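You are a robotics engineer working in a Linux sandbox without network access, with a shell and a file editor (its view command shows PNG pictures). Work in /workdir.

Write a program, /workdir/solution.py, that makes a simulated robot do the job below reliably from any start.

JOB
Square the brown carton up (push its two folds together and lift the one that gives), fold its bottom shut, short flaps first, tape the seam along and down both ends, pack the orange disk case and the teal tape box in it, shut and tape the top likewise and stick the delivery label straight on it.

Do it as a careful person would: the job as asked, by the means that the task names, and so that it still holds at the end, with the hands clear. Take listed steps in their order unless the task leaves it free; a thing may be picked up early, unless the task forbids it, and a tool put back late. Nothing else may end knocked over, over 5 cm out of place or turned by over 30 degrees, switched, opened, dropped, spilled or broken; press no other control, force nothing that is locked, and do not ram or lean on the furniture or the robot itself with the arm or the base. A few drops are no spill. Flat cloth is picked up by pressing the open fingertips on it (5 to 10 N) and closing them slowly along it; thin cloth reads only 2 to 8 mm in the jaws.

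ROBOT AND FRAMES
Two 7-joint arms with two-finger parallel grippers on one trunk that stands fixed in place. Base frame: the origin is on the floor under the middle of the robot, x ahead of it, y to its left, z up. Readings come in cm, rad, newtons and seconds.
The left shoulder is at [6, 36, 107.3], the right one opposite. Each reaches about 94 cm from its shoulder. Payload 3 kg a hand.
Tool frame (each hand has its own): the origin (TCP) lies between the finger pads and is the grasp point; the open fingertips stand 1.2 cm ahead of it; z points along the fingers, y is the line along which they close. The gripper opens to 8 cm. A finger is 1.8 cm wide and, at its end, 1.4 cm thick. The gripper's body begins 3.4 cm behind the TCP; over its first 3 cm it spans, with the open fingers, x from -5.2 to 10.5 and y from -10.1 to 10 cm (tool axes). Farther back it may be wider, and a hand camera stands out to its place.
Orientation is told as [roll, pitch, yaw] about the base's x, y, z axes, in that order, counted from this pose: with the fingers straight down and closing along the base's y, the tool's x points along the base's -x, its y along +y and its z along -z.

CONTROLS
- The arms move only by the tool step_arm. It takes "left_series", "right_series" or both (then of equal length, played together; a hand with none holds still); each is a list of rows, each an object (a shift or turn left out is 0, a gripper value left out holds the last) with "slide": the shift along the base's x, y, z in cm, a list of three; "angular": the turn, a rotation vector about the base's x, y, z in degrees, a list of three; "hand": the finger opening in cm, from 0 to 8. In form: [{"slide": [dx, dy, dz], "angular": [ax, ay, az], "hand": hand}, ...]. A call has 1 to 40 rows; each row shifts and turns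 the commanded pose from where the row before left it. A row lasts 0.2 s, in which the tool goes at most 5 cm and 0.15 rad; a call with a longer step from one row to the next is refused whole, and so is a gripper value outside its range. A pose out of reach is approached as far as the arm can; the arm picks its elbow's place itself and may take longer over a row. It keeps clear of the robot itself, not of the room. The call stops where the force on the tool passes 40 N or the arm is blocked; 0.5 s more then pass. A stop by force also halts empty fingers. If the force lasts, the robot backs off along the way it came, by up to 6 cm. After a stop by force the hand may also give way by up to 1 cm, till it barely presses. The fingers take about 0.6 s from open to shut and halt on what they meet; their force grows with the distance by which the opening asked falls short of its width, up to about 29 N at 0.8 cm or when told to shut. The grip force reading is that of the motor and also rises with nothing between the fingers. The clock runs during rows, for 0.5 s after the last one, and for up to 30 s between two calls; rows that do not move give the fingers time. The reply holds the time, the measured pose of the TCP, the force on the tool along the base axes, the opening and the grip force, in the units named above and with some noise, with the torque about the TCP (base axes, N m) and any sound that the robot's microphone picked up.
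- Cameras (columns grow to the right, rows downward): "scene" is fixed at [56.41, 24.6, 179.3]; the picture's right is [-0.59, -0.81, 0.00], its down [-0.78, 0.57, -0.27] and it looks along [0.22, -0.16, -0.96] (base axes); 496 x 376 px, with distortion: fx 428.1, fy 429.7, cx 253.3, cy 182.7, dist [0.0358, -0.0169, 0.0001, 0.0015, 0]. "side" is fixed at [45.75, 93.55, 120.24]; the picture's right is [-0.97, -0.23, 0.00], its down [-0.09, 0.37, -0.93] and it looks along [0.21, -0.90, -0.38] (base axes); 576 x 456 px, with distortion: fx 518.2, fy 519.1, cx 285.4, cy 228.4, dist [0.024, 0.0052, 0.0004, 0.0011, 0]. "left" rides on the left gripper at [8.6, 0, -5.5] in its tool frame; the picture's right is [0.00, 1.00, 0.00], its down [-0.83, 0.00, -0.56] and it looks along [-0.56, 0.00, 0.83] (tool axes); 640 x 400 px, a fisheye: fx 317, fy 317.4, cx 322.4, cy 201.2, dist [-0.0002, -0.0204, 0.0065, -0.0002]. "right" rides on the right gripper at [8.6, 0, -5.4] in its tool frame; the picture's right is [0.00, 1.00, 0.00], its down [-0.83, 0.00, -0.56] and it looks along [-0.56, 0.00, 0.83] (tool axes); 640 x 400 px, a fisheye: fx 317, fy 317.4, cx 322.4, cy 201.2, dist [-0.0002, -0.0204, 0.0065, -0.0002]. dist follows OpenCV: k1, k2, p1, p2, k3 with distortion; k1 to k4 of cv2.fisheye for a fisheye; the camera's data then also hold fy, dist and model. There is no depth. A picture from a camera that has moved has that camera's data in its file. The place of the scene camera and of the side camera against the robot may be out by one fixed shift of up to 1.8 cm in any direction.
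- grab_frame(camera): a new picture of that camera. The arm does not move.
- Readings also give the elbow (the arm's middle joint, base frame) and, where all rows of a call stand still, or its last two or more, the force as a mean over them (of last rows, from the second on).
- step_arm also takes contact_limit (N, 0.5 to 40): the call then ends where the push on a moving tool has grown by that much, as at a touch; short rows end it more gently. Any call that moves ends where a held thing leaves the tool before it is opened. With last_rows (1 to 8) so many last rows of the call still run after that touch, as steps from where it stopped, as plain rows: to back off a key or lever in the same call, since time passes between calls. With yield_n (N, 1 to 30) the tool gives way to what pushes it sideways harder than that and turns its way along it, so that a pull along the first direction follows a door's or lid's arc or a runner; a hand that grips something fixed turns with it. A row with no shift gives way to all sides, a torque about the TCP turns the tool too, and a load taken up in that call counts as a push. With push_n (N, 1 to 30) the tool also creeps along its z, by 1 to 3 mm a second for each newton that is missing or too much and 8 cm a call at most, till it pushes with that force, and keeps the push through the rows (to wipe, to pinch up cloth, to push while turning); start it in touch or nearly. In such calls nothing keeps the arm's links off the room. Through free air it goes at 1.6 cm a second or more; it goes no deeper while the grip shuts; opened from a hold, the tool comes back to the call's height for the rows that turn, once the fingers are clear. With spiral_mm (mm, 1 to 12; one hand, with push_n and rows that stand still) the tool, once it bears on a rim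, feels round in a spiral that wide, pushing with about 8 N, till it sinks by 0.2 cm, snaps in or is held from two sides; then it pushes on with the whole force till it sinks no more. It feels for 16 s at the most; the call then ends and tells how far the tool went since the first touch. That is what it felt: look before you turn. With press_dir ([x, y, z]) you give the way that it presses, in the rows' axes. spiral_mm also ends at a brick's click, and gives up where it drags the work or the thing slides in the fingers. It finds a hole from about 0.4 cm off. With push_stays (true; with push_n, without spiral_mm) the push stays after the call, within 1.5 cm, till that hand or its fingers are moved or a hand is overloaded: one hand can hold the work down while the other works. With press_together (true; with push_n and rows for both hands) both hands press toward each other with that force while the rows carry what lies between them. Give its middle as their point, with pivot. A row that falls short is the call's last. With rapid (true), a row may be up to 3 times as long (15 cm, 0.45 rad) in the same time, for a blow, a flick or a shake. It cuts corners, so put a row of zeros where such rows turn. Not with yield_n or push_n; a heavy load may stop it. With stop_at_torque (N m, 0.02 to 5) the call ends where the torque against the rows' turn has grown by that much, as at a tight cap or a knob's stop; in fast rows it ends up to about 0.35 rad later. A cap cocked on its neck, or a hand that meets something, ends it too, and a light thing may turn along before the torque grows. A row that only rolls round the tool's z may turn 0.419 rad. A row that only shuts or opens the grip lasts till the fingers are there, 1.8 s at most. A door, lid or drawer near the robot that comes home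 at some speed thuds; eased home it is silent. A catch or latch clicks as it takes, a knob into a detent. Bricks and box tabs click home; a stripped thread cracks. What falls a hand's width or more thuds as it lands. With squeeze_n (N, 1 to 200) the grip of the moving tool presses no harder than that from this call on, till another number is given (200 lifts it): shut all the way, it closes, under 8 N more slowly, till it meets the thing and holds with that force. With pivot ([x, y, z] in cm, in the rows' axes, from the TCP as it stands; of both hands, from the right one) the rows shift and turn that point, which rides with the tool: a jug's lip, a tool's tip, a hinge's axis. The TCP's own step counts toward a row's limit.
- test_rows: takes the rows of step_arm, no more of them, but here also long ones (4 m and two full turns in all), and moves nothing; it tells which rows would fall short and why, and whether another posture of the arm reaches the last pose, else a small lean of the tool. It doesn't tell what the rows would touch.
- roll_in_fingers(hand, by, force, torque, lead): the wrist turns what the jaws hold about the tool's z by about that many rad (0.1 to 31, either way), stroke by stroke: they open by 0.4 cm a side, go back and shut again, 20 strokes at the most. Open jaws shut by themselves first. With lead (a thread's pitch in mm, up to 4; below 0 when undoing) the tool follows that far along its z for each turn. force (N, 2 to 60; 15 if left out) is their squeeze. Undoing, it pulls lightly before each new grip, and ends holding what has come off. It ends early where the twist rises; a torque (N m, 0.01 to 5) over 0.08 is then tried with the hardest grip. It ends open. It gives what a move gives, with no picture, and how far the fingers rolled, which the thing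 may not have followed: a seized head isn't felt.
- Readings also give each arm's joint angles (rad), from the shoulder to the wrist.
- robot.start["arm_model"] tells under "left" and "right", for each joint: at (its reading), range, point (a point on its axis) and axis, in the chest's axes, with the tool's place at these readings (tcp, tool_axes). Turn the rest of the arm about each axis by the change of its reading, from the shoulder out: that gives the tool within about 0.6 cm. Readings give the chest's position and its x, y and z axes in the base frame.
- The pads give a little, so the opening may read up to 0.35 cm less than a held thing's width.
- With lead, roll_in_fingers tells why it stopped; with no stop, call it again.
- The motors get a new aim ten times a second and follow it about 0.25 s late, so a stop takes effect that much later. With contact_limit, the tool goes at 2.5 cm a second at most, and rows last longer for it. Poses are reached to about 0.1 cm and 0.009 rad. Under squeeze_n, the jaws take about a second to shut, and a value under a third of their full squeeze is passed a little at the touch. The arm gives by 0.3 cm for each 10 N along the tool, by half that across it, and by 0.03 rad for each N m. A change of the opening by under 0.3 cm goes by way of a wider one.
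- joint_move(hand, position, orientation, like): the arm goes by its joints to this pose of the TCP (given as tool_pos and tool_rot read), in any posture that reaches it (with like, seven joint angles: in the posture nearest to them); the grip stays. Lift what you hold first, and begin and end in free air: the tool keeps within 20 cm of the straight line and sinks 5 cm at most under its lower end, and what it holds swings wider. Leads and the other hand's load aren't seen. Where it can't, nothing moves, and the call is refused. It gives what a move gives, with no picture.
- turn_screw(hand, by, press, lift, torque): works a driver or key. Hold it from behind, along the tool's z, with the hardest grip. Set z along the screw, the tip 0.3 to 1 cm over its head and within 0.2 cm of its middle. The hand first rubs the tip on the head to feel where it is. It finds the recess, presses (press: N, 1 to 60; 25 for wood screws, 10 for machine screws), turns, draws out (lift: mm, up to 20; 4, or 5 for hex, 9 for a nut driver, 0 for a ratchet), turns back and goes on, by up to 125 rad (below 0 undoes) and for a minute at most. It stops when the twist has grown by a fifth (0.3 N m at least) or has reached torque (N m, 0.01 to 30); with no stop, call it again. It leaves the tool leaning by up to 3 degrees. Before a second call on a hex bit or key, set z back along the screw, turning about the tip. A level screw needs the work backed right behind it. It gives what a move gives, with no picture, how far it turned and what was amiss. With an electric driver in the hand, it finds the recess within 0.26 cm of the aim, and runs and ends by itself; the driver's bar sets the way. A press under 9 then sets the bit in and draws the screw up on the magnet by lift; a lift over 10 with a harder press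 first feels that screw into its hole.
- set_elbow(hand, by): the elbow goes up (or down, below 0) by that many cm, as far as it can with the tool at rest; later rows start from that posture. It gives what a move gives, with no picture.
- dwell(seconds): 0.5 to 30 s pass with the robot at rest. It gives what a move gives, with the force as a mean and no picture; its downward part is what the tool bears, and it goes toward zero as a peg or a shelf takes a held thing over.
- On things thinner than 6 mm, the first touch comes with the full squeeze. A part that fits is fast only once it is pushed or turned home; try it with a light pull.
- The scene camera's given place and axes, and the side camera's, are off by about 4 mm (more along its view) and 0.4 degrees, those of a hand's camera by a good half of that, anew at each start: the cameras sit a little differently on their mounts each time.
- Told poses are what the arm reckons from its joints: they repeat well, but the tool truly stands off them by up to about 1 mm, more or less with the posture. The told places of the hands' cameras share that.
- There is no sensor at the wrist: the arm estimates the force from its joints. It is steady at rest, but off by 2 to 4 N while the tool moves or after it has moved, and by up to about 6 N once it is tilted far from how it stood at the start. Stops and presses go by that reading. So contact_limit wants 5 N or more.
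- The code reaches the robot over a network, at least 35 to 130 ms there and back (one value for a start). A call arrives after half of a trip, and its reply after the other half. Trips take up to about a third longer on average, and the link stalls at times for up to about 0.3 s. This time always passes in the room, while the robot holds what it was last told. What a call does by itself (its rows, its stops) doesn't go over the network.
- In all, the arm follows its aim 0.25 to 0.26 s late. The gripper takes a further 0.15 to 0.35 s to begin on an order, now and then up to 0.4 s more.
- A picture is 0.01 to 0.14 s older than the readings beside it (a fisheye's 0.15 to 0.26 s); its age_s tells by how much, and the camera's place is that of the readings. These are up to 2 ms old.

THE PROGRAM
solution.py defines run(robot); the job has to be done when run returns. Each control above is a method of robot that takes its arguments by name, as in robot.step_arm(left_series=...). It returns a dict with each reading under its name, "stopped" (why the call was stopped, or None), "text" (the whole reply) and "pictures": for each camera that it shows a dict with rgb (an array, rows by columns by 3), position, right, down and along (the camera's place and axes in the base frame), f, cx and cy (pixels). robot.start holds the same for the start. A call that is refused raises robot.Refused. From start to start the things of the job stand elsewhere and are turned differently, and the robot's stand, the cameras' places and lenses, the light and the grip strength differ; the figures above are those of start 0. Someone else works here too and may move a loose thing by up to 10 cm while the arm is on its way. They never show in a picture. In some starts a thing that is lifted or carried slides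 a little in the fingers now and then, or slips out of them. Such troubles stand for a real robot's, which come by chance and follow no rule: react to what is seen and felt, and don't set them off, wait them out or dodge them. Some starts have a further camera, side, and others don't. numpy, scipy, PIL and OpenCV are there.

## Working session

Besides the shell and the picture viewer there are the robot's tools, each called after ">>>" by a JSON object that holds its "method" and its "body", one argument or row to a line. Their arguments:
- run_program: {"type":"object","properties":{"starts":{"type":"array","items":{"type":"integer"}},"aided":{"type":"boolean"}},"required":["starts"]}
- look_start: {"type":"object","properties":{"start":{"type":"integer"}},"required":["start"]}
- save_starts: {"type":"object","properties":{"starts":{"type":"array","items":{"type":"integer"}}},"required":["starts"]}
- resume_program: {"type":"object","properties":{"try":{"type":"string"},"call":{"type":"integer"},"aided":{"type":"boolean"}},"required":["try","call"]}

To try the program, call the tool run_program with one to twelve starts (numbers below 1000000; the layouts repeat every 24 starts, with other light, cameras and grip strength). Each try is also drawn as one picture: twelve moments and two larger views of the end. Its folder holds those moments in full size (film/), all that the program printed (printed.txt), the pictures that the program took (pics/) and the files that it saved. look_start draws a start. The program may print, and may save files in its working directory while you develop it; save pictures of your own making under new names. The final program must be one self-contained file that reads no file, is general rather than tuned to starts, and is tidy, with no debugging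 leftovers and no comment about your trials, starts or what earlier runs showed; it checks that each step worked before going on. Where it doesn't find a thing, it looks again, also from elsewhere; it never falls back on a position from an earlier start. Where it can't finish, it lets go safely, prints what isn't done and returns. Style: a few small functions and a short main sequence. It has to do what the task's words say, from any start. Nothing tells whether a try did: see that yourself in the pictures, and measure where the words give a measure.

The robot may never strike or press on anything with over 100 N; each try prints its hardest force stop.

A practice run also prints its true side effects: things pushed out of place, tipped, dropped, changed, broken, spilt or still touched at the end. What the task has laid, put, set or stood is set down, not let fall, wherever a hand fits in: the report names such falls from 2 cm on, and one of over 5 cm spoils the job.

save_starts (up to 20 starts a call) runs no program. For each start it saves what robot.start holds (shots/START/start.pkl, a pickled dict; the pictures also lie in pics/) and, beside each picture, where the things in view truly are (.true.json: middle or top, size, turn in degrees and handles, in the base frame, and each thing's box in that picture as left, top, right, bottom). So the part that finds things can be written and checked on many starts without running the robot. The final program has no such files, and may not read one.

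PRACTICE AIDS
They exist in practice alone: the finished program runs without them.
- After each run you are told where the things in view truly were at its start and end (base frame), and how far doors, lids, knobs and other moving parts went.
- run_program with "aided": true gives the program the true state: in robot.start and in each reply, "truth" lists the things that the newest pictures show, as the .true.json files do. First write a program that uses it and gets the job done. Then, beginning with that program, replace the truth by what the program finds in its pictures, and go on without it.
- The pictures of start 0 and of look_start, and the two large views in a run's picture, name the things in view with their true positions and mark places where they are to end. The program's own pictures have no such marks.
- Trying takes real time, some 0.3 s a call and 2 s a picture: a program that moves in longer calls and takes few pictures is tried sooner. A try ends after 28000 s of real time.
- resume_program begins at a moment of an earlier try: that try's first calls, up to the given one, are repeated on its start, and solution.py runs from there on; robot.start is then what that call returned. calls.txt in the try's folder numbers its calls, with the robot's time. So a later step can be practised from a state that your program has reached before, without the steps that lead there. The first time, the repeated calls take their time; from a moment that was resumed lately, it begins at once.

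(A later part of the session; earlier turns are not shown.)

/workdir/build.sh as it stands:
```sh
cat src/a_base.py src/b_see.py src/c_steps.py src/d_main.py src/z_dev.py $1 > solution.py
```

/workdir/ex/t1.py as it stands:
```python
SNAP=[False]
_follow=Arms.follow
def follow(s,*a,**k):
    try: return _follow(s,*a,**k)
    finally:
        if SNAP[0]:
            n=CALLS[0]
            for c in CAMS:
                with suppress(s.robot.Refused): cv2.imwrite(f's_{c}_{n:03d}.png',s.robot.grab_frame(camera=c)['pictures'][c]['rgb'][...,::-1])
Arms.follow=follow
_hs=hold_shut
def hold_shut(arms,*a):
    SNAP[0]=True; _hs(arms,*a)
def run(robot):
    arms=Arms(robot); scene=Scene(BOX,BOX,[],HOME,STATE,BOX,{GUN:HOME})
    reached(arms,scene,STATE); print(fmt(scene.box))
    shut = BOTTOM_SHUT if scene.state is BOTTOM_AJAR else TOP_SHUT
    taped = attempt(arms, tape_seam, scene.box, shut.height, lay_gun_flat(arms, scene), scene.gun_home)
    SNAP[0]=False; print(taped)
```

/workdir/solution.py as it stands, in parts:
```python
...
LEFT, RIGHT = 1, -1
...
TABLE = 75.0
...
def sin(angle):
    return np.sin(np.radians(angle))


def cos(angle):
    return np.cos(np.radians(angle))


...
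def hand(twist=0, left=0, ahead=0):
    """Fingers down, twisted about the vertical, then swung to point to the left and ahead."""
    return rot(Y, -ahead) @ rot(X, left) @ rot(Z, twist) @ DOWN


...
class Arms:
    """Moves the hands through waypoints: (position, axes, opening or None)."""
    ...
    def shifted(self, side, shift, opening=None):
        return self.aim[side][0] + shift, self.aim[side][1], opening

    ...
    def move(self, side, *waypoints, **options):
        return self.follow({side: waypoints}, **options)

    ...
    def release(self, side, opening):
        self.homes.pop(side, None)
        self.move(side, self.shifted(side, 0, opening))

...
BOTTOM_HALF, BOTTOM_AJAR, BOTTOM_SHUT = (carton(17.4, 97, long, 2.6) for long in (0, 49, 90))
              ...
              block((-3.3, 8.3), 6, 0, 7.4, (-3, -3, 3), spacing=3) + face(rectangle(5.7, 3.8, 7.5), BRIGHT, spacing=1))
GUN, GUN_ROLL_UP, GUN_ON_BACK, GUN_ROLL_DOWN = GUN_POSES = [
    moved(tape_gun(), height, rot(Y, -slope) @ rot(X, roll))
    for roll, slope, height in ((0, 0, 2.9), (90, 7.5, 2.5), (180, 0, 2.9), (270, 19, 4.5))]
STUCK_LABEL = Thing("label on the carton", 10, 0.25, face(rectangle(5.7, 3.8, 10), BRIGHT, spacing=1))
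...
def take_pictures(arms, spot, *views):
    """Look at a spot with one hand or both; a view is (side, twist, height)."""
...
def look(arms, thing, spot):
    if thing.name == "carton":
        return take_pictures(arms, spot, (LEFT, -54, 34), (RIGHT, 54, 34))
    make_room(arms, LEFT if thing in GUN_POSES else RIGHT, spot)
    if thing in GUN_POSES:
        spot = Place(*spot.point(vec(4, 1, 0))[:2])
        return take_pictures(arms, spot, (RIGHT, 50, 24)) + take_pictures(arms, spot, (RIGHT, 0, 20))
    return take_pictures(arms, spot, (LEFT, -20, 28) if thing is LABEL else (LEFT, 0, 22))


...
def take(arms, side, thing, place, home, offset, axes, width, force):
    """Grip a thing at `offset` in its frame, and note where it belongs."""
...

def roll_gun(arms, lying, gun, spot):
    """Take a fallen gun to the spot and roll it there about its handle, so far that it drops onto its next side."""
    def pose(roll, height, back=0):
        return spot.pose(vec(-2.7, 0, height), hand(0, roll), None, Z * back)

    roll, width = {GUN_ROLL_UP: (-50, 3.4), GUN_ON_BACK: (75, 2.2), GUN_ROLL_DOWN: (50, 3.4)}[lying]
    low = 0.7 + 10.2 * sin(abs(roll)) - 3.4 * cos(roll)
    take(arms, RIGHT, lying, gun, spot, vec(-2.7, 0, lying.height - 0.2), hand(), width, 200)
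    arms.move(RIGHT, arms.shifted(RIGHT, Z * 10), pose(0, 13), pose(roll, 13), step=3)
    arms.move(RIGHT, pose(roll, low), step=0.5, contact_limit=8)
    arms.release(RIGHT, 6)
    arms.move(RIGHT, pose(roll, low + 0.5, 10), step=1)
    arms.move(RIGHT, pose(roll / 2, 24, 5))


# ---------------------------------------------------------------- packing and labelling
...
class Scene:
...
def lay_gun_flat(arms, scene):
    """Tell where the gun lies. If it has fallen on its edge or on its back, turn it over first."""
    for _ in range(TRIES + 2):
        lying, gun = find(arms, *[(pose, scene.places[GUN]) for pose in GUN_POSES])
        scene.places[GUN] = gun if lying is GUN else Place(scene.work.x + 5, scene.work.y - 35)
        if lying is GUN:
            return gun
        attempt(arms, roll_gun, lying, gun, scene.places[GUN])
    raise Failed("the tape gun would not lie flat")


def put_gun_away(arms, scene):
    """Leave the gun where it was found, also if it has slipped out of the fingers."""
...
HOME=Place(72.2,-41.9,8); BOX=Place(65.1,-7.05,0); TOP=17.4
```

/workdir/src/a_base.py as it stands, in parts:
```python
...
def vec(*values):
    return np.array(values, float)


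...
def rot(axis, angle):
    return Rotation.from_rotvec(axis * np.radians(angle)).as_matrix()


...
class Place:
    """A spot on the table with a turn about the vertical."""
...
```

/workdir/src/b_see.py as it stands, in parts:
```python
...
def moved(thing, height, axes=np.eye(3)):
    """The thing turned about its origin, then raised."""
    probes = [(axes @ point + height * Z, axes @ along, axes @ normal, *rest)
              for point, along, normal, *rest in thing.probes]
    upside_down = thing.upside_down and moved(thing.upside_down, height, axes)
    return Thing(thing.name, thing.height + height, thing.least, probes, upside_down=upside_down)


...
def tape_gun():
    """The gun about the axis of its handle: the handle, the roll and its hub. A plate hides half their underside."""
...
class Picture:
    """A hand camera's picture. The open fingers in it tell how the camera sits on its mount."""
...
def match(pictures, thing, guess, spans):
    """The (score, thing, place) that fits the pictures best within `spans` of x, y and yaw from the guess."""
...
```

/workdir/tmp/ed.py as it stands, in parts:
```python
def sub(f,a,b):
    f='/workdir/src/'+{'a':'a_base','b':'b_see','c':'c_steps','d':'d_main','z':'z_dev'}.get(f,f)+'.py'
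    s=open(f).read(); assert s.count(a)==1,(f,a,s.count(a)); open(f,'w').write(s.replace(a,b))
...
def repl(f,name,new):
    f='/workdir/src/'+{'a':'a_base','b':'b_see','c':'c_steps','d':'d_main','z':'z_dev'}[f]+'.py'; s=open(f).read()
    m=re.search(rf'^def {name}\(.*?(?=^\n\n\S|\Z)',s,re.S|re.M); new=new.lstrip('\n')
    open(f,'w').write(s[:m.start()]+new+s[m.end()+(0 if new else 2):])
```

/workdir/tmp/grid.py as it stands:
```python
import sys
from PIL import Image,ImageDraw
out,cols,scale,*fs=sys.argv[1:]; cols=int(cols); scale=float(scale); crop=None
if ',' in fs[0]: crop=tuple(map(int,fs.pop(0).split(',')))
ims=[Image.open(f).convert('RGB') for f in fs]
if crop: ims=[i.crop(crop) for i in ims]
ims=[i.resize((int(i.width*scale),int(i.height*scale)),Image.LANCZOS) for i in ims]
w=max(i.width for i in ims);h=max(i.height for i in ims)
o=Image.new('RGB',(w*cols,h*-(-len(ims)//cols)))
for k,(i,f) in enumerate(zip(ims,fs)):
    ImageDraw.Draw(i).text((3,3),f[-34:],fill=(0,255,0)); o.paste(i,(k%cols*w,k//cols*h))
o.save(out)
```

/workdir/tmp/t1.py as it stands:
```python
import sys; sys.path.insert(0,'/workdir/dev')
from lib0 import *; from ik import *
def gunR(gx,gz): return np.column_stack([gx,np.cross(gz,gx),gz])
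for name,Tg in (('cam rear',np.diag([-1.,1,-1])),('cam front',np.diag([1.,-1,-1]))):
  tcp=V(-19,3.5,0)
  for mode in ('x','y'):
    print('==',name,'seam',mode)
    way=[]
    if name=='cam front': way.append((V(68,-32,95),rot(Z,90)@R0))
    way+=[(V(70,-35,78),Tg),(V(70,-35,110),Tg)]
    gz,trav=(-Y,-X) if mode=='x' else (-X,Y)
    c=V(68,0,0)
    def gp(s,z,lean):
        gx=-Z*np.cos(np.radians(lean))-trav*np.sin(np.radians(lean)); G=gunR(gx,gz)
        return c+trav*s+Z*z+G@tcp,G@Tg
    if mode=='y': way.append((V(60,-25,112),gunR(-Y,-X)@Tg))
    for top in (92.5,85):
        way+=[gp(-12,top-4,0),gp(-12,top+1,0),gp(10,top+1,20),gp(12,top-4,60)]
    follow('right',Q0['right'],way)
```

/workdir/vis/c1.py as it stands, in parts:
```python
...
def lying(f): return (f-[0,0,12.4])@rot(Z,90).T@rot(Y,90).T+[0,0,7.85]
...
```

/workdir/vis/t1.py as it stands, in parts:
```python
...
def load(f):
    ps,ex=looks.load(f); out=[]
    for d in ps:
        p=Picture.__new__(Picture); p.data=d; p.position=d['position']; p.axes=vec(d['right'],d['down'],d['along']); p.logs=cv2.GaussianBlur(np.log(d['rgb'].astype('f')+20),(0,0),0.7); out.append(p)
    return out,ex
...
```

View /workdir/tmp/o.png

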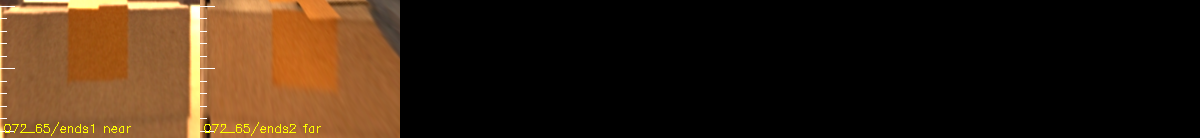

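```bash
cd /workdir && cat runs/063_start62/printed.txt; ls runs/063_start62/ runs/063_start62/film; ls runs/063_start62/pics | tail -50 | tr '\n' ' '; tail -60 runs/063_start62/calls.txt | tr '\n' ';'
```

```text
tape_seam: stopped in row 7 (left hand): the force on the tool passed its limit at 47 N (the readings are from after the stop); the commanded pose is now the measured one
tape_seam: stopped in row 15 (right hand): the held thing left the tool; the commanded pose is now the measured one
Stopped: the tape gun is not to be seen. Not done: tape the bottom, pack the case and the tape box, fold the top shut, tape the top, stick the label on.
runs/063_start62/:
calls.txt
film
film.png
pics
printed.txt
solution.py

runs/063_start62/film:
00_0s.png
01_43s.png
02_85s.png
03_109s.png
04_150s.png
05_195s.png
06_275s.png
07_349s.png
08_447s.png
09_556s.png
10_798s.png
11_894s.png
303_left.json 303_left.png 304_right.json 304_right.png 309_right.json 309_right.png 312_right.json 312_right.png 315_right.json 315_right.png 327_right.json 327_right.png 330_right.json 330_right.png 333_left.json 333_left.png 334_right.json 334_right.png 339_right.json 339_right.png 342_right.json 342_right.png 345_left.json 345_left.png 346_right.json 346_right.png 351_right.json 351_right.png 354_right.json 354_right.png 357_left.json 357_left.png 358_right.json 358_right.png 363_right.json 363_right.png 366_right.json 366_right.png 369_left.json 369_left.png 370_right.json 370_right.png 375_right.json 375_right.png 378_right.json 378_right.png 381_left.json 381_left.png 382_right.json 382_right.png 278 654.5 s step_arm;279 657.3 s step_arm;280 659.2 s step_arm;281 660.0 s step_arm;282 662.6 s step_arm;283 663.7 s dwell;284 663.9 s grab_frame;285 666.3 s step_arm;286 667.4 s dwell;287 667.5 s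 grab_frame;288 673.8 s step_arm;289 674.8 s dwell;290 674.9 s grab_frame;291 675.0 s grab_frame;292 706.2 s step_arm;293 708.7 s step_arm;294 709.8 s dwell;295 709.9 s grab_frame;296 712.3 s step_arm;297 713.4 s dwell;298 713.4 s grab_frame;299 719.1 s step_arm;300 720.2 s dwell;301 720.3 s grab_frame;302 720.4 s grab_frame;303 752.1 s step_arm;304 754.5 s step_arm;305 755.6 s dwell;306 755.7 s grab_frame;307 758.1 s step_arm;308 759.1 s dwell;309 759.2 s grab_frame;310 765.3 s step_arm;311 766.4 s dwell;312 766.5 s grab_frame;313 766.6 s grab_frame;314 797.8 s step_arm;315 800.6 s step_arm;316 801.6 s dwell;317 801.7 s grab_frame;318 804.1 s step_arm;319 805.2 s dwell;320 805.3 s grab_frame;321 813.4 s step_arm;322 814.4 s dwell;323 814.5 s grab_frame;324 814.6 s grab_frame;325 845.8 s step_arm;326 848.3 s step_arm;327 849.4 s dwell;328 849.5 s grab_frame;329 851.9 s step_arm;330 853.0 s dwell;331 853.1 s grab_frame;332 861.2 s step_arm;333 862.2 s dwell;334 862.3 s grab_frame;335 862.4 s grab_frame;336 893.4 s step_arm;337 894.4 s step_arm;
```

View /workdir/runs/063_start62/film.png

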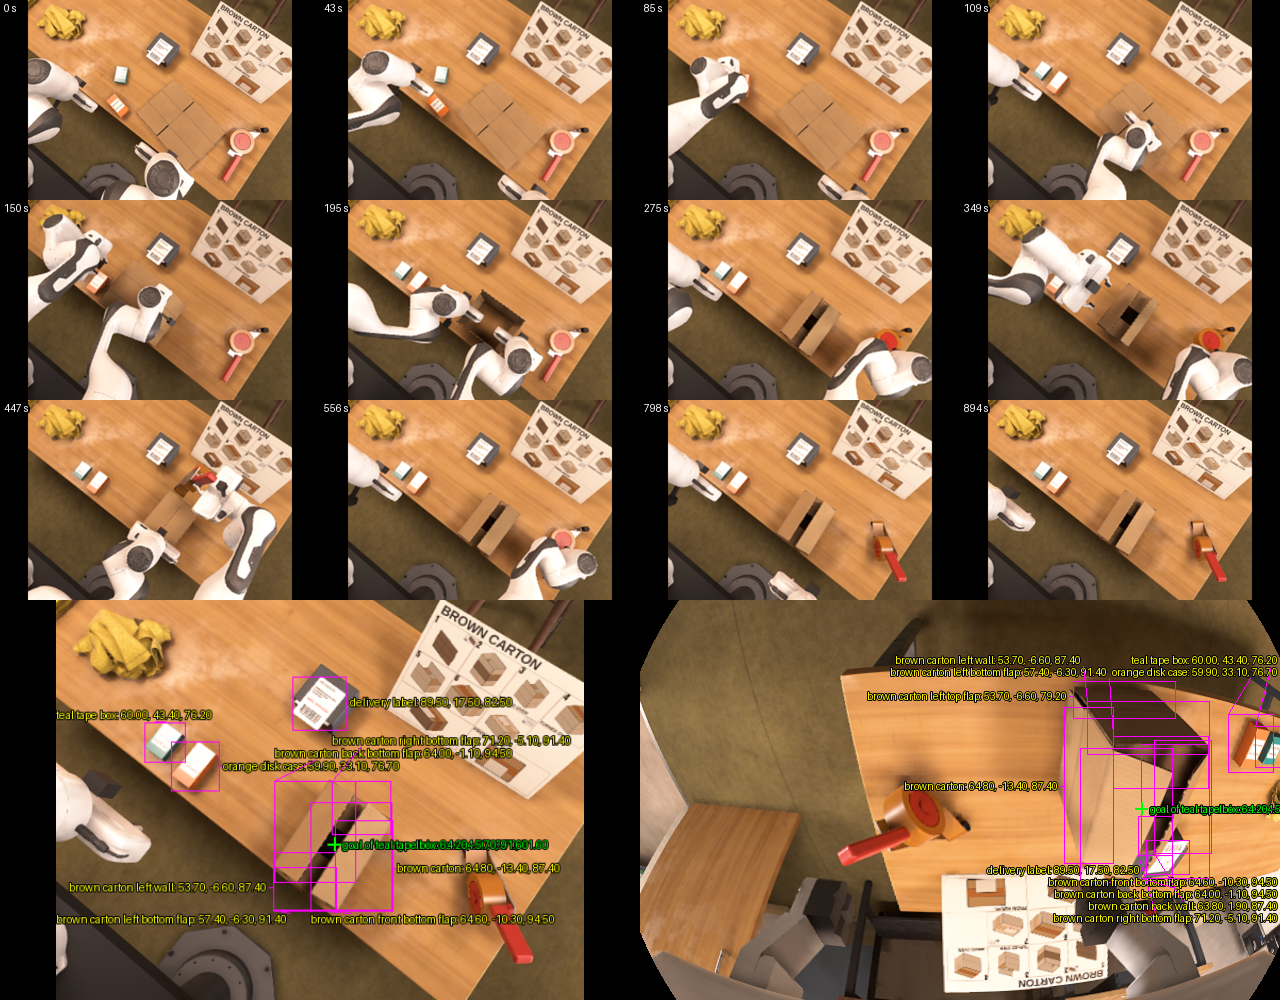

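```bash
cd /workdir && P=runs/063_start62/pics; python3 tmp/grid.py tmp/o.png 2 1 $P/327_right.png $P/330_right.png $P/339_right.png $P/342_right.png; cat vis/guns.py | head -40; cat vis/t1.py | head -30
```

```text
import sys; sys.path+=['/workdir/vis']
from t1 import *
from multiprocessing import Pool
def one(f):
    pics,ex=load(f); recal(pics); g=Place(**ex['guess']); t=time.time()
    r=[match(pics,k,g,(12,12,180)) for k in GUN_POSES]
    return f"{f[5:]:32s} n{len(pics)} "+' | '.join(f'{s:.2f} {p.x:5.1f} {p.y:5.1f} {p.yaw:4.0f}' for s,_,p in r)+f' {time.time()-t:.1f}s'
if __name__=='__main__':
    for l in Pool(2).map(one,sys.argv[1:]): print(l)
import sys,os,time,glob; sys.path+=['/workdir/dev','/workdir/tmp']
import looks
exec(open('/workdir/src/a_base.py').read()+open('/workdir/src/b_see.py').read())
def load(f):
    ps,ex=looks.load(f); out=[]
    for d in ps:
        p=Picture.__new__(Picture); p.data=d; p.position=d['position']; p.axes=vec(d['right'],d['down'],d['along']); p.logs=cv2.GaussianBlur(np.log(d['rgb'].astype('f')+20),(0,0),0.7); out.append(p)
    return out,ex
if __name__=='__main__':
  for f,k in (('035_start14/look01',TUBE),('035_start14/look04',BOTTOM_HALF),('035_start14/look06',GUN),('035_start14/look07',BOTTOM_SHUT),('038_start14/look03',SPREAD),('038_start14/look04',CASE)):
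    pics,ex=load(glob.glob(f'/workdir/runs/{f}*')[0]); T=Place(**ex['true']); g=Place(T.x+2.3,T.y-3.1,T.yaw+7); t=time.time()
    s,_,p=match(pics,k,g,(12,12,45)); print(f,f'{s:.2f} {p.x-T.x:5.2f} {p.y-T.y:5.2f} {p.yaw-T.yaw:4.1f}',round(time.time()-t,1))
def recal(pics):
    for p in pics:
        tcp,axes,_=p.data['tool']; seen=tcp; p.position=vec(*p.data['told'])
        for step, reach in ((0.15, 0.2), (0.04, 0.1), (0.015, 0.06)):
            origins = seen + step * lattice(*[range(-6, 7)] * 3).reshape(-1, 3)
            scores = agreement([p], FINGER_PADS, origins, axes, reach); seen = origins[np.argmax(scores)]
        if scores.max()>FINGER_PADS.least: p.position+=tcp-seen
    return pics
```

View /workdir/tmp/o.png

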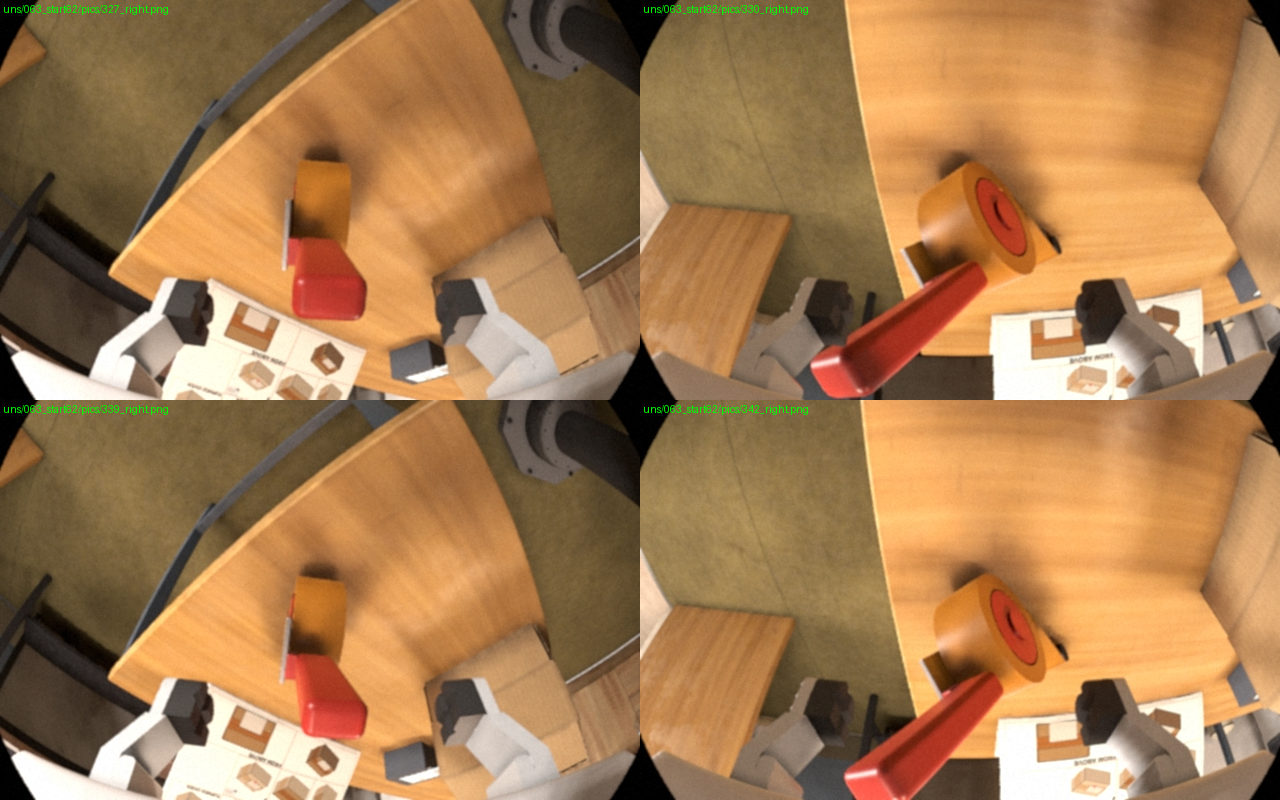

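```bash
cd /workdir && cat > vis/nose.py <<'E'
import sys,json; sys.path+=['/workdir/vis']
from t1 import *
from PIL import Image
from multiprocessing import Pool
def lp(f):
    d=json.load(open(f+'.json')); d['rgb']=np.array(Image.open(f+'.png'))[...,:3]
    p=Picture.__new__(Picture); p.data=d; p.position=vec(*d['position']); p.axes=vec(d['right'],d['down'],d['along']); p.logs=cv2.GaussianBlur(np.log(d['rgb'].astype('f')+20),(0,0),0.7); return p
P='/workdir/runs/063_start62/pics/'
pics=[lp(P+n) for n in ('327_right','330_right','339_right','342_right')]
def one(a):
    roll,slope,h=a
    s,_,p=match(pics,moved(tape_gun(),h,rot(Y,-slope)@rot(X,roll)),Place(65,-44,130),(6,6,30))
    return s,a,p
if __name__=='__main__':
    r=Pool(4).map(one,[(ro,s,h) for ro in (270,) for s in range(-20,-65,-8) for h in np.arange(9,17,1.5)])
    for s,a,p in sorted(r,key=lambda q:-q[0])[:6]: print(round(s,2),a,p)
E
cat runs/063_start62/pics/327_right.json | head -c 600; nproc; time python3 vis/nose.py
```

```text
{"position": [60.62, -56.68, 103.24], "right": [-0.7578, 0.6524, -0.0096], "down": [0.4799, 0.5673, 0.6692], "along": [0.4421, 0.5026, -0.743], "f": 317.0, "cx": 322.4, "cy": 201.2, "fy": 317.4, "dist": [-0.0002, -0.0204, 0.0065, -0.0002], "model": "fisheye", "age_s": 0.206}2
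0.11 (270, -44, np.float64(16.5)) Place(x=np.float64(72.32), y=np.float64(-43.54), yaw=np.float64(86.2752680242025))
0.11 (270, -20, np.float64(16.5)) Place(x=np.float64(70.32), y=np.float64(-41.77), yaw=np.float64(121.72257821660514))
0.1 (270, -36, np.float64(16.5)) Place(x=np.float64(72.42999999999999), y=np.float64(-43.66), yaw=np.float64(101.3299413962505))
0.1 (270, -28, np.float64(15.0)) Place(x=np.float64(70.36999999999999), y=np.float64(-42.739999999999995), yaw=np.float64(138.16266351766762))
0.1 (270, -60, np.float64(15.0)) Place(x=np.float64(71.4), y=np.float64(-42.11), yaw=np.float64(83.91865249362175))
0.1 (270, -44, np.float64(13.5)) Place(x=np.float64(67.97000000000001), y=np.float64(-40.46), yaw=np.float64(115.08514973420318))
real	0m13.171s
user	0m25.451s
sys	0m0.135s
```

```bash
cd /workdir && cat > vis/tri.py <<'E'
import sys; sys.path+=['/workdir/vis']
from nose import *
def ray(p,u,v):
    d=p.data; K=np.array([[d['f'],0,d['cx']],[0,d['fy'],d['cy']],[0,0,1]])
    x,y=cv2.fisheye.undistortPoints(np.array([[[u,v]]],float),K,np.array(d['dist']))[0,0]
    r=vec(x,y,1)@p.axes; return r/np.linalg.norm(r)
def tri(*obs):
    A=0;b=0
    for k,u,v in obs:
        r=ray(pics[k],u,v); M=np.eye(3)-np.outer(r,r); A=A+M; b=b+M@pics[k].position
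    return np.linalg.solve(A,b)
print('end',tri((0,333,299),(1,198,370),(2,336,319),(3,230,385)))
print('base',tri((0,320,245),(1,335,270),(2,318,262),(3,350,282)))
print('roll',tri((0,322,205),(1,336,218),(2,318,220),(3,350,230)))
E
python3 vis/tri.py
```

```text
end [ 68.64081401 -46.30881139  95.72183139]
base [ 75.15995356 -40.16930858  85.34417416]
roll [ 75.39360963 -39.8805381   79.5848337 ]
```

```bash
cd /workdir && sed -i 's/Place(65,-44,130),(6,6,30)/Place(73,-42,43),(4,4,20)/; s/range(-20,-65,-8) for h in np.arange(9,17,1.5)/range(-42,-60,-3) for h in np.arange(12,14.1,.4)/' vis/nose.py && python3 vis/nose.py
```

```text
0.52 (270, -48, np.float64(13.200000000000001)) Place(x=np.float64(73.69), y=np.float64(-41.83), yaw=np.float64(41.85587593003638))
0.52 (270, -48, np.float64(12.8)) Place(x=np.float64(74.03), y=np.float64(-41.71), yaw=np.float64(41.45206743475511))
0.51 (270, -48, np.float64(12.4)) Place(x=np.float64(74.49000000000001), y=np.float64(-41.6), yaw=np.float64(41.45206743475511))
0.47 (270, -51, np.float64(13.200000000000001)) Place(x=np.float64(73.63), y=np.float64(-41.83), yaw=np.float64(42.225058961481416))
0.47 (270, -51, np.float64(12.8)) Place(x=np.float64(73.91), y=np.float64(-41.77), yaw=np.float64(41.37966873764295))
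0.47 (270, -48, np.float64(12.0)) Place(x=np.float64(74.83), y=np.float64(-41.42999999999999), yaw=np.float64(40.64445044419256))
```

```bash
cd /workdir && cat tmp/ed.py; cat ex/g3.py; cat > tmp/e1.py <<'E'
from ed import *
sub('b','''GUN, GUN_ROLL_UP, GUN_ON_BACK, GUN_ROLL_DOWN = GUN_POSES = [''','''GUN, GUN_ROLL_UP, GUN_ON_BACK, GUN_ROLL_DOWN, GUN_ON_NOSE = GUN_POSES = [''')
sub('b','''(180, 0, 2.9), (270, 19, 4.5))]''','''(180, 0, 2.9), (270, 19, 4.5), (270, -48, 13))]''')
repl('c','roll_gun','''def roll_gun(arms, lying, gun, spot):
    """Take a fallen gun to the spot and roll it there about its handle, so far that it drops onto its next side."""
    def pose(roll, height, back=0):
        return spot.pose(vec(-2.7, 0, height), hand(0, roll), None, Z * back)

    roll, width = {GUN_ROLL_UP: (-50, 3.4), GUN_ON_BACK: (75, 2.2)}.get(lying, (50, 3.4))
    handle = vec(-5.4, 0, 19) if lying is GUN_ON_NOSE else vec(-2.7, 0, lying.height - 0.2)
    high, low = max(handle[2] + 5, 13), 0.7 + 10.2 * sin(abs(roll)) - 3.4 * cos(roll)
    take(arms, RIGHT, lying, gun, spot, handle, hand(), width, 200)
    arms.move(RIGHT, arms.shifted(RIGHT, Z * 10), pose(0, high), pose(roll, high), step=3)
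    arms.move(RIGHT, pose(roll, low), step=0.5, contact_limit=8)
    arms.release(RIGHT, 6)
    arms.move(RIGHT, pose(roll, arms.aim[RIGHT][0][2] - TABLE + 0.5, 10), step=1)
    arms.move(RIGHT, pose(roll / 2, 24, 5))
''')
sub('d','If it has fallen on its edge or on its back, turn it over first.','If it has fallen onto another side, turn it over first.')
E
cd tmp && python3 e1.py; cd ..; cat > ex/g4.py <<'E'
def run(robot):
    arms=Arms(robot); scene=Scene(BOX,BOX,[],HOME,BOTTOM_AJAR,BOX,{GUN:HOME})
    try: put_gun_away(arms,scene)
    except Failed as f: print('failed',f)
E
sh build.sh ex/g4.py; echo "HOME=Place(71.5,-41.5,15); BOX=Place(64.5,-6,0)" >> solution.py; sed -n 262,280p runs/063_start62/calls.txt | tr '\n' ';'
```

```text
def sub(f,a,b):
    f='/workdir/src/'+{'a':'a_base','b':'b_see','c':'c_steps','d':'d_main','z':'z_dev'}.get(f,f)+'.py'
    s=open(f).read(); assert s.count(a)==1,(f,a,s.count(a)); open(f,'w').write(s.replace(a,b))
import re
def repl(f,name,new):
    f='/workdir/src/'+{'a':'a_base','b':'b_see','c':'c_steps','d':'d_main','z':'z_dev'}[f]+'.py'; s=open(f).read()
    m=re.search(rf'^def {name}\(.*?(?=^\n\n\S|\Z)',s,re.S|re.M); new=new.lstrip('\n')
    open(f,'w').write(s[:m.start()]+new+s[m.end()+(0 if new else 2):])
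def roll_by(arms, lying, gun, spot, roll, width):
    def pose(roll, height, back=0):
        return spot.pose(vec(-2.7, 0, height), hand(0, roll), None, Z * back)
    low = 0.7 + 10.2 * sin(abs(roll)) - 3.4 * cos(roll)
    take(arms, RIGHT, lying, gun, spot, vec(-2.7, 0, lying.height - 0.2), hand(), width, 200)
    arms.move(RIGHT, arms.shifted(RIGHT, Z * 10), pose(0, 13), pose(roll, 13), step=3)
    arms.move(RIGHT, pose(roll, low), step=0.5, contact_limit=8)
    arms.release(RIGHT, 6)
    arms.move(RIGHT, pose(roll, low + 0.5, 10), step=1)
    arms.move(RIGHT, pose(roll / 2, 24, 5))
_find=find
def find(arms,*g):
    t,p=_find(arms,*g); print('  found',f'#{CALLS[0]}',KEY[id(t)],fmt(p),flush=True); return t,p
def run(robot):
    arms=Arms(robot); box=Place(65,-7); home=Place(72.1,-60.2,6); spot=Place(65,-44)
    scene=Scene(box,box,[],home,BOTTOM_AJAR,box,{GUN:home})
    try:
        for rep in range(2):
            t,g=find(arms,*[(p,Place(64,-45) if rep==0 else home) for p in GUN_POSES])
            for _ in range(4):
                if t is GUN_ON_BACK: break
                roll_by(arms,t,g,spot,*{GUN:(75,2.2),GUN_ROLL_UP:(50,3.4),GUN_ROLL_DOWN:(-50,3.4)}[t]); t,g=find(arms,*[(p,spot) for p in GUN_POSES])
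            print('recover'); put_gun_away(arms,scene)
    except Failed as e: print('FAILED',e)
262 596.0 s grab_frame;263 596.1 s grab_frame;264 627.3 s step_arm;265 629.9 s step_arm;266 631.0 s dwell;267 631.0 s grab_frame;268 633.5 s step_arm;269 634.5 s dwell;270 634.6 s grab_frame;271 640.0 s step_arm;272 641.1 s dwell;273 641.2 s grab_frame;274 643.9 s step_arm;275 645.3 s step_arm;276 650.7 s step_arm;277 653.0 s step_arm;278 654.5 s step_arm;279 657.3 s step_arm;280 659.2 s step_arm;
```

>>> {"method": "resume_program", "body": {
  "try": "063_start62",
  "call": 291
}}

```text
start 62: the program ran to its end; ended at 848 s after 64 calls; force stops 1, the hardest at 47 N; side effects: none; picture: runs/073_start62/film.png
truly, at the start (base frame, cm): brown carton middle [70.3, -3.3, 75.2], turned -100.0 degrees; orange disk case middle [57.4, 18.0, 76.7], turned -9.0 degrees; brown carton inside top [66.2, -2.5, 82.8], turned -100.0 degrees; teal tape box middle [70.2, 26.7, 76.2], turned 119.0 degrees; delivery label middle [89.5, 17.5, 82.5], turned -90.0 degrees; brown carton back bottom flap middle [59.2, -16.5, 76.1], turned to 0.0 degrees (shut 90.0, open 0.0); brown carton right bottom flap middle [59.0, -19.5, 75.4], turned to -0.0 degrees (shut 90.0, open 0.0); brown carton back wall middle [67.7, -18.0, 76.1], turned to 178.0 degrees (shut 90.0, open 0.0); brown carton front bottom flap middle [61.8, -1.8, 75.2], turned to 0.0 degrees (shut 90.0, open 0.0); brown carton left bottom flap middle [62.7, 1.1, 75.8], turned to 0.0 degrees (shut 90.0, open 0.0); brown carton left wall middle [70.9, -0.3, 75.8], turned to 2.0 degrees (shut 90.0, open 0.0); brown carton back top flap middle [76.2, -19.6, 76.1], turned to 0.0 degrees (shut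 90.0, open 0.0); brown carton front top flap middle [78.8, -4.8, 75.2], turned to 0.0 degrees (shut 90.0, open 0.0); brown carton left top flap middle [79.0, -1.8, 75.8], turned to 0.0 degrees (shut 90.0, open 0.0)
truly, at the end (base frame, cm): brown carton middle [64.8, -13.4, 87.4], turned 5.0 degrees; orange disk case middle [59.9, 33.1, 76.7], turned -88.0 degrees; brown carton inside top [64.2, -5.7, 91.6], turned 5.0 degrees; teal tape box middle [60.0, 43.4, 76.2], turned 92.0 degrees; delivery label middle [89.5, 17.5, 82.5], turned -90.0 degrees; red tape gun middle [75.7, -38.6, 77.9], turned 15.0 degrees; brown carton front bottom flap middle [64.6, -10.3, 94.5], turned to 53.5 degrees (shut 90.0, open 0.0); brown carton front top flap middle [64.8, -13.4, 78.8], turned to 0.1 degrees (shut 90.0, open 0.0); brown carton left bottom flap middle [57.4, -6.3, 91.4], turned to 97.1 degrees (shut 90.0, open 0.0); brown carton right bottom flap middle [71.2, -5.1, 91.4], turned to 96.7 degrees (shut 90.0, open 0.0); brown carton left wall middle [53.7, -6.6, 87.4], turned to 89.1 degrees (shut 90.0, open 0.0); brown carton back bottom flap middle [64.0, -1.1, 94.5], turned to 53.7 degrees (shut 90.0, open 0.0); brown carton right wall middle [75.0, -4.8, 87.4], turned to 89.1 degrees (shut 90.0, open 0.0); brown carton back wall middle [63.8, 1.9, 87.4], turned to 90.9 degrees (shut 90.0, open 0.0); brown carton left top flap middle [53.7, -6.6, 79.2], turned to -0.0 degrees (shut 90.0, open 0.0); brown carton right top flap middle [75.0, -4.9, 79.2], turned to -0.0 degrees (shut 90.0, open 0.0)
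truly, parts that move: brown carton back bottom flap turns from 90 (shut) to 0 (open) degrees: 0 at the start, 0 to 91.2 on the way, 53.7 at the end; brown carton right bottom flap turns from 90 (shut) to 0 (open) degrees: -0 at the start, -0 to 163.2 on the way, 96.7 at the end; brown carton back wall turns from 90 (shut) to 0 (open) degrees: 178 at the start, 45 to 178 on the way, 90.9 at the end; brown carton front bottom flap turns from 90 (shut) to 0 (open) degrees: 0 at the start, -2 to 90.7 on the way, 53.5 at the end; brown carton left bottom flap turns from 90 (shut) to 0 (open) degrees: 0 at the start, 0 to 163.7 on the way, 97.1 at the end; brown carton left wall turns from 90 (shut) to 0 (open) degrees: 2 at the start, 2 to 135 on the way, 89.1 at the end; brown carton back top flap turns from 90 (shut) to 0 (open) degrees: 0 at the start, -1.4 to 12.2 on the way, 1.9 at the end; brown carton front top flap turns from 90 (shut) to 0 (open) degrees: 0 at the start, -10.7 to 2.8 on the way, 0.1 at the end
```

```bash
cd /workdir && cat runs/073_start62/looks.txt; grep -E "roll_gun|take" runs/073_start62/moves.txt | cut -d'|' -f1,3 | cut -c1-170
```

```text
1 #7 GUN 80.9 -32.3 -92 s0.12  
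      GUN_ROLL_UP 76.3 -35.8 192 s0.15 
      GUN_ON_BACK 85.0 -28.6 -85 s0.13 
      GUN_ROLL_DOWN 84.8 -30.9 -68 s0.13 
      GUN_ON_NOSE 74.8 -41.5 2 s0.26 
2 #11 GUN 85.4 -43.8 131 s0.15  
      GUN_ROLL_UP 83.8 -36.2 -160 s0.18 
      GUN_ON_BACK 84.9 -57.5 100 s0.17 
      GUN_ROLL_DOWN 68.1 -41.2 10 s0.21 
      GUN_ON_NOSE 72.8 -40.1 7 s0.45 
3 #18 GUN 78.4 -29.5 104 s0.14  
      GUN_ROLL_UP 59.1 -30.9 172 s0.23 
      GUN_ON_BACK 78.8 -32.4 -83 s0.18 
      GUN_ROLL_DOWN 60.0 -31.7 -3 s0.21 
      GUN_ON_NOSE 72.8 -39.6 2 s0.35 
4 #22 GUN 65.3 -33.9 -34 s0.21  
      GUN_ROLL_UP 66.4 -32.8 -18 s0.24 
      GUN_ON_BACK 66.1 -33.3 -21 s0.24 
      GUN_ROLL_DOWN 66.0 -33.3 -22 s0.49 
      GUN_ON_NOSE 52.5 -19.1 -65 s0.20 
5 #29 GUN 66.5 -32.1 -8 s0.21  
      GUN_ROLL_UP 58.5 -30.6 -192 s0.31 
      GUN_ON_BACK 66.2 -32.6 -14 s0.32 
      GUN_ROLL_DOWN 65.9 -33.1 -21 s0.47 
      GUN_ON_NOSE 58.1 -38.4 90 s0.19 
6 #32 GUN_ROLL_DOWN 66.0 -33.3 -22 s0.61  
7 #46 GUN 67.7 -41.0 18 s0.57  
      GUN_ROLL_UP 60.0 -43.3 -162 s0.24 
      GUN_ON_BACK 67.8 -41.0 18 s0.43 
      GUN_ROLL_DOWN 67.2 -41.2 19 s0.21 
      GUN_ON_NOSE 69.8 -43.2 48 s0.18 
8 #49 GUN 67.9 -40.8 18 s0.55  
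9 #64 GUN 71.6 -41.6 16 s0.58  
      GUN_ROLL_UP 71.7 -41.6 13 s0.24 
      GUN_ON_BACK 71.7 -41.6 15 s0.43 
      GUN_ROLL_DOWN 80.0 -38.0 -142 s0.23 
      GUN_ON_NOSE 73.3 -43.5 44 s0.20 
#2 take_pictures:416 t678.6 | r p[67.73 -48.14 99.12] F[-1.3 2.3 2.4] o8.0 g0  
#3 take_pictures:417 t679.7 | r p[67.7 -48.16 99.06] F[-1.7 2.3 2.5] o8.0 g0  
#5 take_pictures:416 t682.2 | r p[66.11 -39.6 94.95] F[-1.2 -0.8 1.4] o8.0 g0  
#6 take_pictures:417 t683.3 | r p[66.12 -39.55 94.97] F[-0.9 0.2 1.4] o8.0 g0  
#13 take_pictures:416 t725.8 | r p[69.3 -47.4 99.07] F[-0.3 -0.7 -0.4] o8.0 g0  
#14 take_pictures:417 t726.9 | r p[69.33 -47.4 99.06] F[0.3 0.2 -0.5] o8.0 g0  
#16 take_pictures:416 t729.4 | r p[67.7 -38.66 94.98] F[-0.7 1.0 1.5] o8.0 g0  
#17 take_pictures:417 t730.4 | r p[67.7 -38.62 94.98] F[-0.7 2.5 0.8] o8.0 g0  
#24 take_pictures:416 t777.1 | r p[62.73 -42.63 99.04] F[-0.6 2.2 0.9] o8.0 g0  
#25 take_pictures:417 t778.2 | r p[62.73 -42.63 99.03] F[-0.5 2.1 0.9] o8.0 g0  
#27 take_pictures:416 t780.7 | r p[61.1 -33.89 95.06] F[-1.8 1.1 2.0] o8.0 g0  
#28 take_pictures:417 t781.8 | r p[61.1 -33.9 95.03] F[-0.8 1.1 2.1] o8.0 g0  
#30 take:500 t789.9 | r p[63.37 -32.12 84.25] F[0.8 1.3 0.9] o8.0 g0  
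#33 take:502 t794.0 | r p[63.39 -32.11 79.23] F[0.4 1.2 1.1] o8.0 g0  
#34 take:503 t795.5 | r p[63.39 -32.09 79.24] F[0.0 -0.1 -0.2] o3.4 g21  
#35 roll_gun:751 t799.3 | r p[66.83 -40.99 88.06] F[-1.9 4.9 -2.3] o3.4 g21  
#36 roll_gun:752 t801.5 | r p[66.78 -41.07 85.22] F[-0.6 3.5 -2.4] o3.4 g21  stopped in row 8 (right hand): the force on the tool changed by as much as was asked; the com
#37 roll_gun:753 t802.7 | r p[66.78 -41.04 85.2] F[-0.7 3.3 -1.3] o6.03 g0  
#38 roll_gun:754 t805.4 | r p[66.79 -48.57 92.14] F[0.5 2.4 -1.3] o6.0 g0  
#39 roll_gun:755 t807.5 | r p[66.78 -43.04 103.56] F[-0.2 2.0 0.8] o6.0 g0  
#41 take_pictures:416 t810.7 | r p[66.11 -48.68 98.97] F[0.4 4.5 0.2] o8.0 g0  
#42 take_pictures:417 t811.8 | r p[66.12 -48.68 98.96] F[0.8 4.9 0.1] o8.0 g0  
#44 take_pictures:416 t814.4 | r p[64.53 -39.97 95.0] F[0.1 1.7 -0.2] o8.0 g0  
#45 take_pictures:417 t815.5 | r p[64.52 -39.98 95.0] F[-0.4 2.1 0.0] o8.0 g0  
#47 take:500 t823.0 | r p[68.69 -40.72 83.1] F[-0.1 1.7 1.2] o8.0 g0  
#50 take:502 t827.0 | r p[68.66 -40.61 78.04] F[-1.3 1.4 0.0] o8.0 g0  
#51 take:503 t828.5 | r p[68.66 -40.63 78.06] F[-1.0 1.6 -0.3] o2.21 g20  
#52 take_gun:732 t829.9 | r p[68.64 -40.6 88.11] F[-0.1 1.5 -6.5] o2.21 g21  
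#59 take_pictures:416 t843.5 | r p[67.84 -48.21 98.96] F[0.3 0.9 -1.2] o8.0 g0  
#60 take_pictures:417 t844.6 | r p[67.82 -48.24 98.98] F[-0.5 0.2 -1.3] o8.0 g0  
#62 take_pictures:416 t847.1 | r p[66.04 -39.58 94.94] F[-0.7 2.5 0.3] o8.0 g0  
#63 take_pictures:417 t848.1 | r p[66.05 -39.53 94.98] F[-0.2 2.5 -0.2] o8.0 g0  
```

```bash
cd /workdir && cat > tmp/e1.py <<'E'
from ed import *
sub('b','take_pictures(arms, spot, (RIGHT, 0, 20))','take_pictures(arms, spot, (RIGHT, 0, 24))')
E
cd tmp && python3 e1.py; cd ..; sh build.sh ex/g4.py; echo "HOME=Place(71.5,-41.5,15); BOX=Place(64.5,-6,0)" >> solution.py; sed -n 236,262p runs/063_start62/calls.txt | tr '\n' ';'
```

```text
236 545.5 s grab_frame;237 550.6 s step_arm;238 551.7 s dwell;239 551.7 s grab_frame;240 554.6 s step_arm;241 556.2 s step_arm;242 557.7 s step_arm;243 559.5 s step_arm;244 562.6 s step_arm;245 564.0 s step_arm;246 565.1 s step_arm;247 566.5 s step_arm;248 568.1 s step_arm;249 569.9 s step_arm;250 573.4 s step_arm;251 575.1 s step_arm;252 577.5 s step_arm;253 580.1 s step_arm;254 584.5 s step_arm;255 585.5 s dwell;256 585.6 s grab_frame;257 588.0 s step_arm;258 589.1 s dwell;259 589.1 s grab_frame;260 594.9 s step_arm;261 596.0 s dwell;262 596.0 s grab_frame;
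```

>>> {"method": "resume_program", "body": {
  "try": "063_start62",
  "call": 280
}}

```text
start 62: the program ran to its end; ended at 738 s after 42 calls; force stops 1, the hardest at 47 N; side effects: none; picture: runs/074_start62/film.png
truly, at the start (base frame, cm): brown carton middle [70.3, -3.3, 75.2], turned -100.0 degrees; orange disk case middle [57.4, 18.0, 76.7], turned -9.0 degrees; brown carton inside top [66.2, -2.5, 82.8], turned -100.0 degrees; teal tape box middle [70.2, 26.7, 76.2], turned 119.0 degrees; delivery label middle [89.5, 17.5, 82.5], turned -90.0 degrees; brown carton back bottom flap middle [59.2, -16.5, 76.1], turned to 0.0 degrees (shut 90.0, open 0.0); brown carton right bottom flap middle [59.0, -19.5, 75.4], turned to -0.0 degrees (shut 90.0, open 0.0); brown carton back wall middle [67.7, -18.0, 76.1], turned to 178.0 degrees (shut 90.0, open 0.0); brown carton front bottom flap middle [61.8, -1.8, 75.2], turned to 0.0 degrees (shut 90.0, open 0.0); brown carton left bottom flap middle [62.7, 1.1, 75.8], turned to 0.0 degrees (shut 90.0, open 0.0); brown carton left wall middle [70.9, -0.3, 75.8], turned to 2.0 degrees (shut 90.0, open 0.0); brown carton back top flap middle [76.2, -19.6, 76.1], turned to 0.0 degrees (shut 90.0, open 0.0); brown carton front top flap middle [78.8, -4.8, 75.2], turned to 0.0 degrees (shut 90.0, open 0.0); brown carton left top flap middle [79.0, -1.8, 75.8], turned to 0.0 degrees (shut 90.0, open 0.0)
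truly, at the end (base frame, cm): brown carton middle [64.8, -13.4, 87.4], turned 5.0 degrees; orange disk case middle [59.9, 33.1, 76.7], turned -88.0 degrees; brown carton inside top [64.2, -5.7, 91.6], turned 5.0 degrees; teal tape box middle [60.0, 43.4, 76.2], turned 92.0 degrees; delivery label middle [89.5, 17.5, 82.5], turned -90.0 degrees; red tape gun middle [75.7, -38.5, 77.9], turned 15.0 degrees; brown carton front bottom flap middle [64.6, -10.3, 94.5], turned to 53.5 degrees (shut 90.0, open 0.0); brown carton front top flap middle [64.8, -13.4, 78.8], turned to 0.1 degrees (shut 90.0, open 0.0); brown carton left bottom flap middle [57.4, -6.3, 91.4], turned to 97.1 degrees (shut 90.0, open 0.0); brown carton right bottom flap middle [71.2, -5.1, 91.4], turned to 96.7 degrees (shut 90.0, open 0.0); brown carton left wall middle [53.7, -6.6, 87.4], turned to 89.1 degrees (shut 90.0, open 0.0); brown carton back bottom flap middle [64.0, -1.1, 94.5], turned to 53.7 degrees (shut 90.0, open 0.0); brown carton back wall middle [63.8, 1.9, 87.4], turned to 90.9 degrees (shut 90.0, open 0.0); brown carton left top flap middle [53.7, -6.6, 79.2], turned to -0.0 degrees (shut 90.0, open 0.0); brown carton back top flap middle [63.8, 1.8, 78.8], turned to 1.9 degrees (shut 90.0, open 0.0)
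truly, parts that move: brown carton back bottom flap turns from 90 (shut) to 0 (open) degrees: 0 at the start, 0 to 91.2 on the way, 53.7 at the end; brown carton right bottom flap turns from 90 (shut) to 0 (open) degrees: -0 at the start, -0 to 163.2 on the way, 96.7 at the end; brown carton back wall turns from 90 (shut) to 0 (open) degrees: 178 at the start, 45 to 178 on the way, 90.9 at the end; brown carton front bottom flap turns from 90 (shut) to 0 (open) degrees: 0 at the start, -2 to 90.7 on the way, 53.5 at the end; brown carton left bottom flap turns from 90 (shut) to 0 (open) degrees: 0 at the start, 0 to 163.7 on the way, 97.1 at the end; brown carton left wall turns from 90 (shut) to 0 (open) degrees: 2 at the start, 2 to 135 on the way, 89.1 at the end; brown carton back top flap turns from 90 (shut) to 0 (open) degrees: 0 at the start, -1.4 to 12.2 on the way, 1.9 at the end; brown carton front top flap turns from 90 (shut) to 0 (open) degrees: 0 at the start, -10.7 to 2.8 on the way, 0.1 at the end
```

```bash
cd /workdir && cat runs/074_start62/looks.txt; grep -E "roll_gun|take:" runs/074_start62/moves.txt | cut -d'|' -f1,3 | cut -c1-170
```

```text
1 #7 GUN 82.9 -35.6 24 s0.12  
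      GUN_ROLL_UP 81.4 -36.1 -146 s0.18 
      GUN_ON_BACK 83.7 -34.9 -130 s0.17 
      GUN_ROLL_DOWN 70.1 -46.1 45 s0.24 
      GUN_ON_NOSE 73.9 -42.2 43 s0.52 
2 #10 GUN_ON_NOSE 74.0 -42.4 42 s0.74  
3 #24 GUN 72.1 -39.6 58 s0.56  
      GUN_ROLL_UP 72.6 -39.6 60 s0.36 
      GUN_ON_BACK 72.2 -39.6 58 s0.44 
      GUN_ROLL_DOWN 68.3 -44.8 -128 s0.29 
      GUN_ON_NOSE 68.6 -46.0 57 s0.25 
4 #27 GUN 72.3 -39.4 58 s0.48  
5 #42 GUN 71.6 -41.4 15 s0.58  
      GUN_ROLL_UP 71.8 -41.4 13 s0.26 
      GUN_ON_BACK 71.7 -41.4 15 s0.43 
      GUN_ROLL_DOWN 79.8 -37.8 -142 s0.20 
      GUN_ON_NOSE 73.3 -43.5 44 s0.21 
#8 take:500 t676.8 | r p[70.0 -45.93 98.92] F[-0.8 -1.0 0.1] o8.0 g0  
#11 take:502 t680.8 | r p[70.02 -45.94 94.0] F[-0.4 2.1 0.6] o8.0 g0  
#12 take:503 t682.4 | r p[70.01 -45.93 93.99] F[-1.1 1.8 0.7] o3.43 g21  
#13 roll_gun:751 t686.9 | r p[66.9 -41.04 99.07] F[-0.6 4.1 -5.8] o3.4 g21  
#14 roll_gun:752 t692.1 | r p[66.78 -41.07 88.74] F[-1.3 1.1 -0.4] o3.52 g21  stopped in row 23 (right hand): the force on the tool changed by as much as was asked; the c
#15 roll_gun:753 t693.2 | r p[66.78 -41.07 88.74] F[-0.3 1.8 0.1] o6.03 g0  
#16 roll_gun:754 t696.0 | r p[66.79 -48.65 95.72] F[-0.6 5.1 -1.1] o6.0 g0  
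#17 roll_gun:755 t697.5 | r p[66.83 -43.09 103.58] F[0.1 3.6 0.6] o6.0 g0  
#25 take:500 t712.9 | r p[72.73 -38.86 83.13] F[-2.3 1.1 -0.2] o8.0 g0  
#28 take:502 t716.9 | r p[72.67 -38.72 78.07] F[-0.9 1.1 1.9] o8.0 g0  
#29 take:503 t718.5 | r p[72.66 -38.7 78.05] F[-0.2 1.0 1.9] o2.21 g21  
```

```bash
cd /workdir && sh build.sh && awk 'length>120' src/[abcd]_*.py
```

```text
(no output)
```

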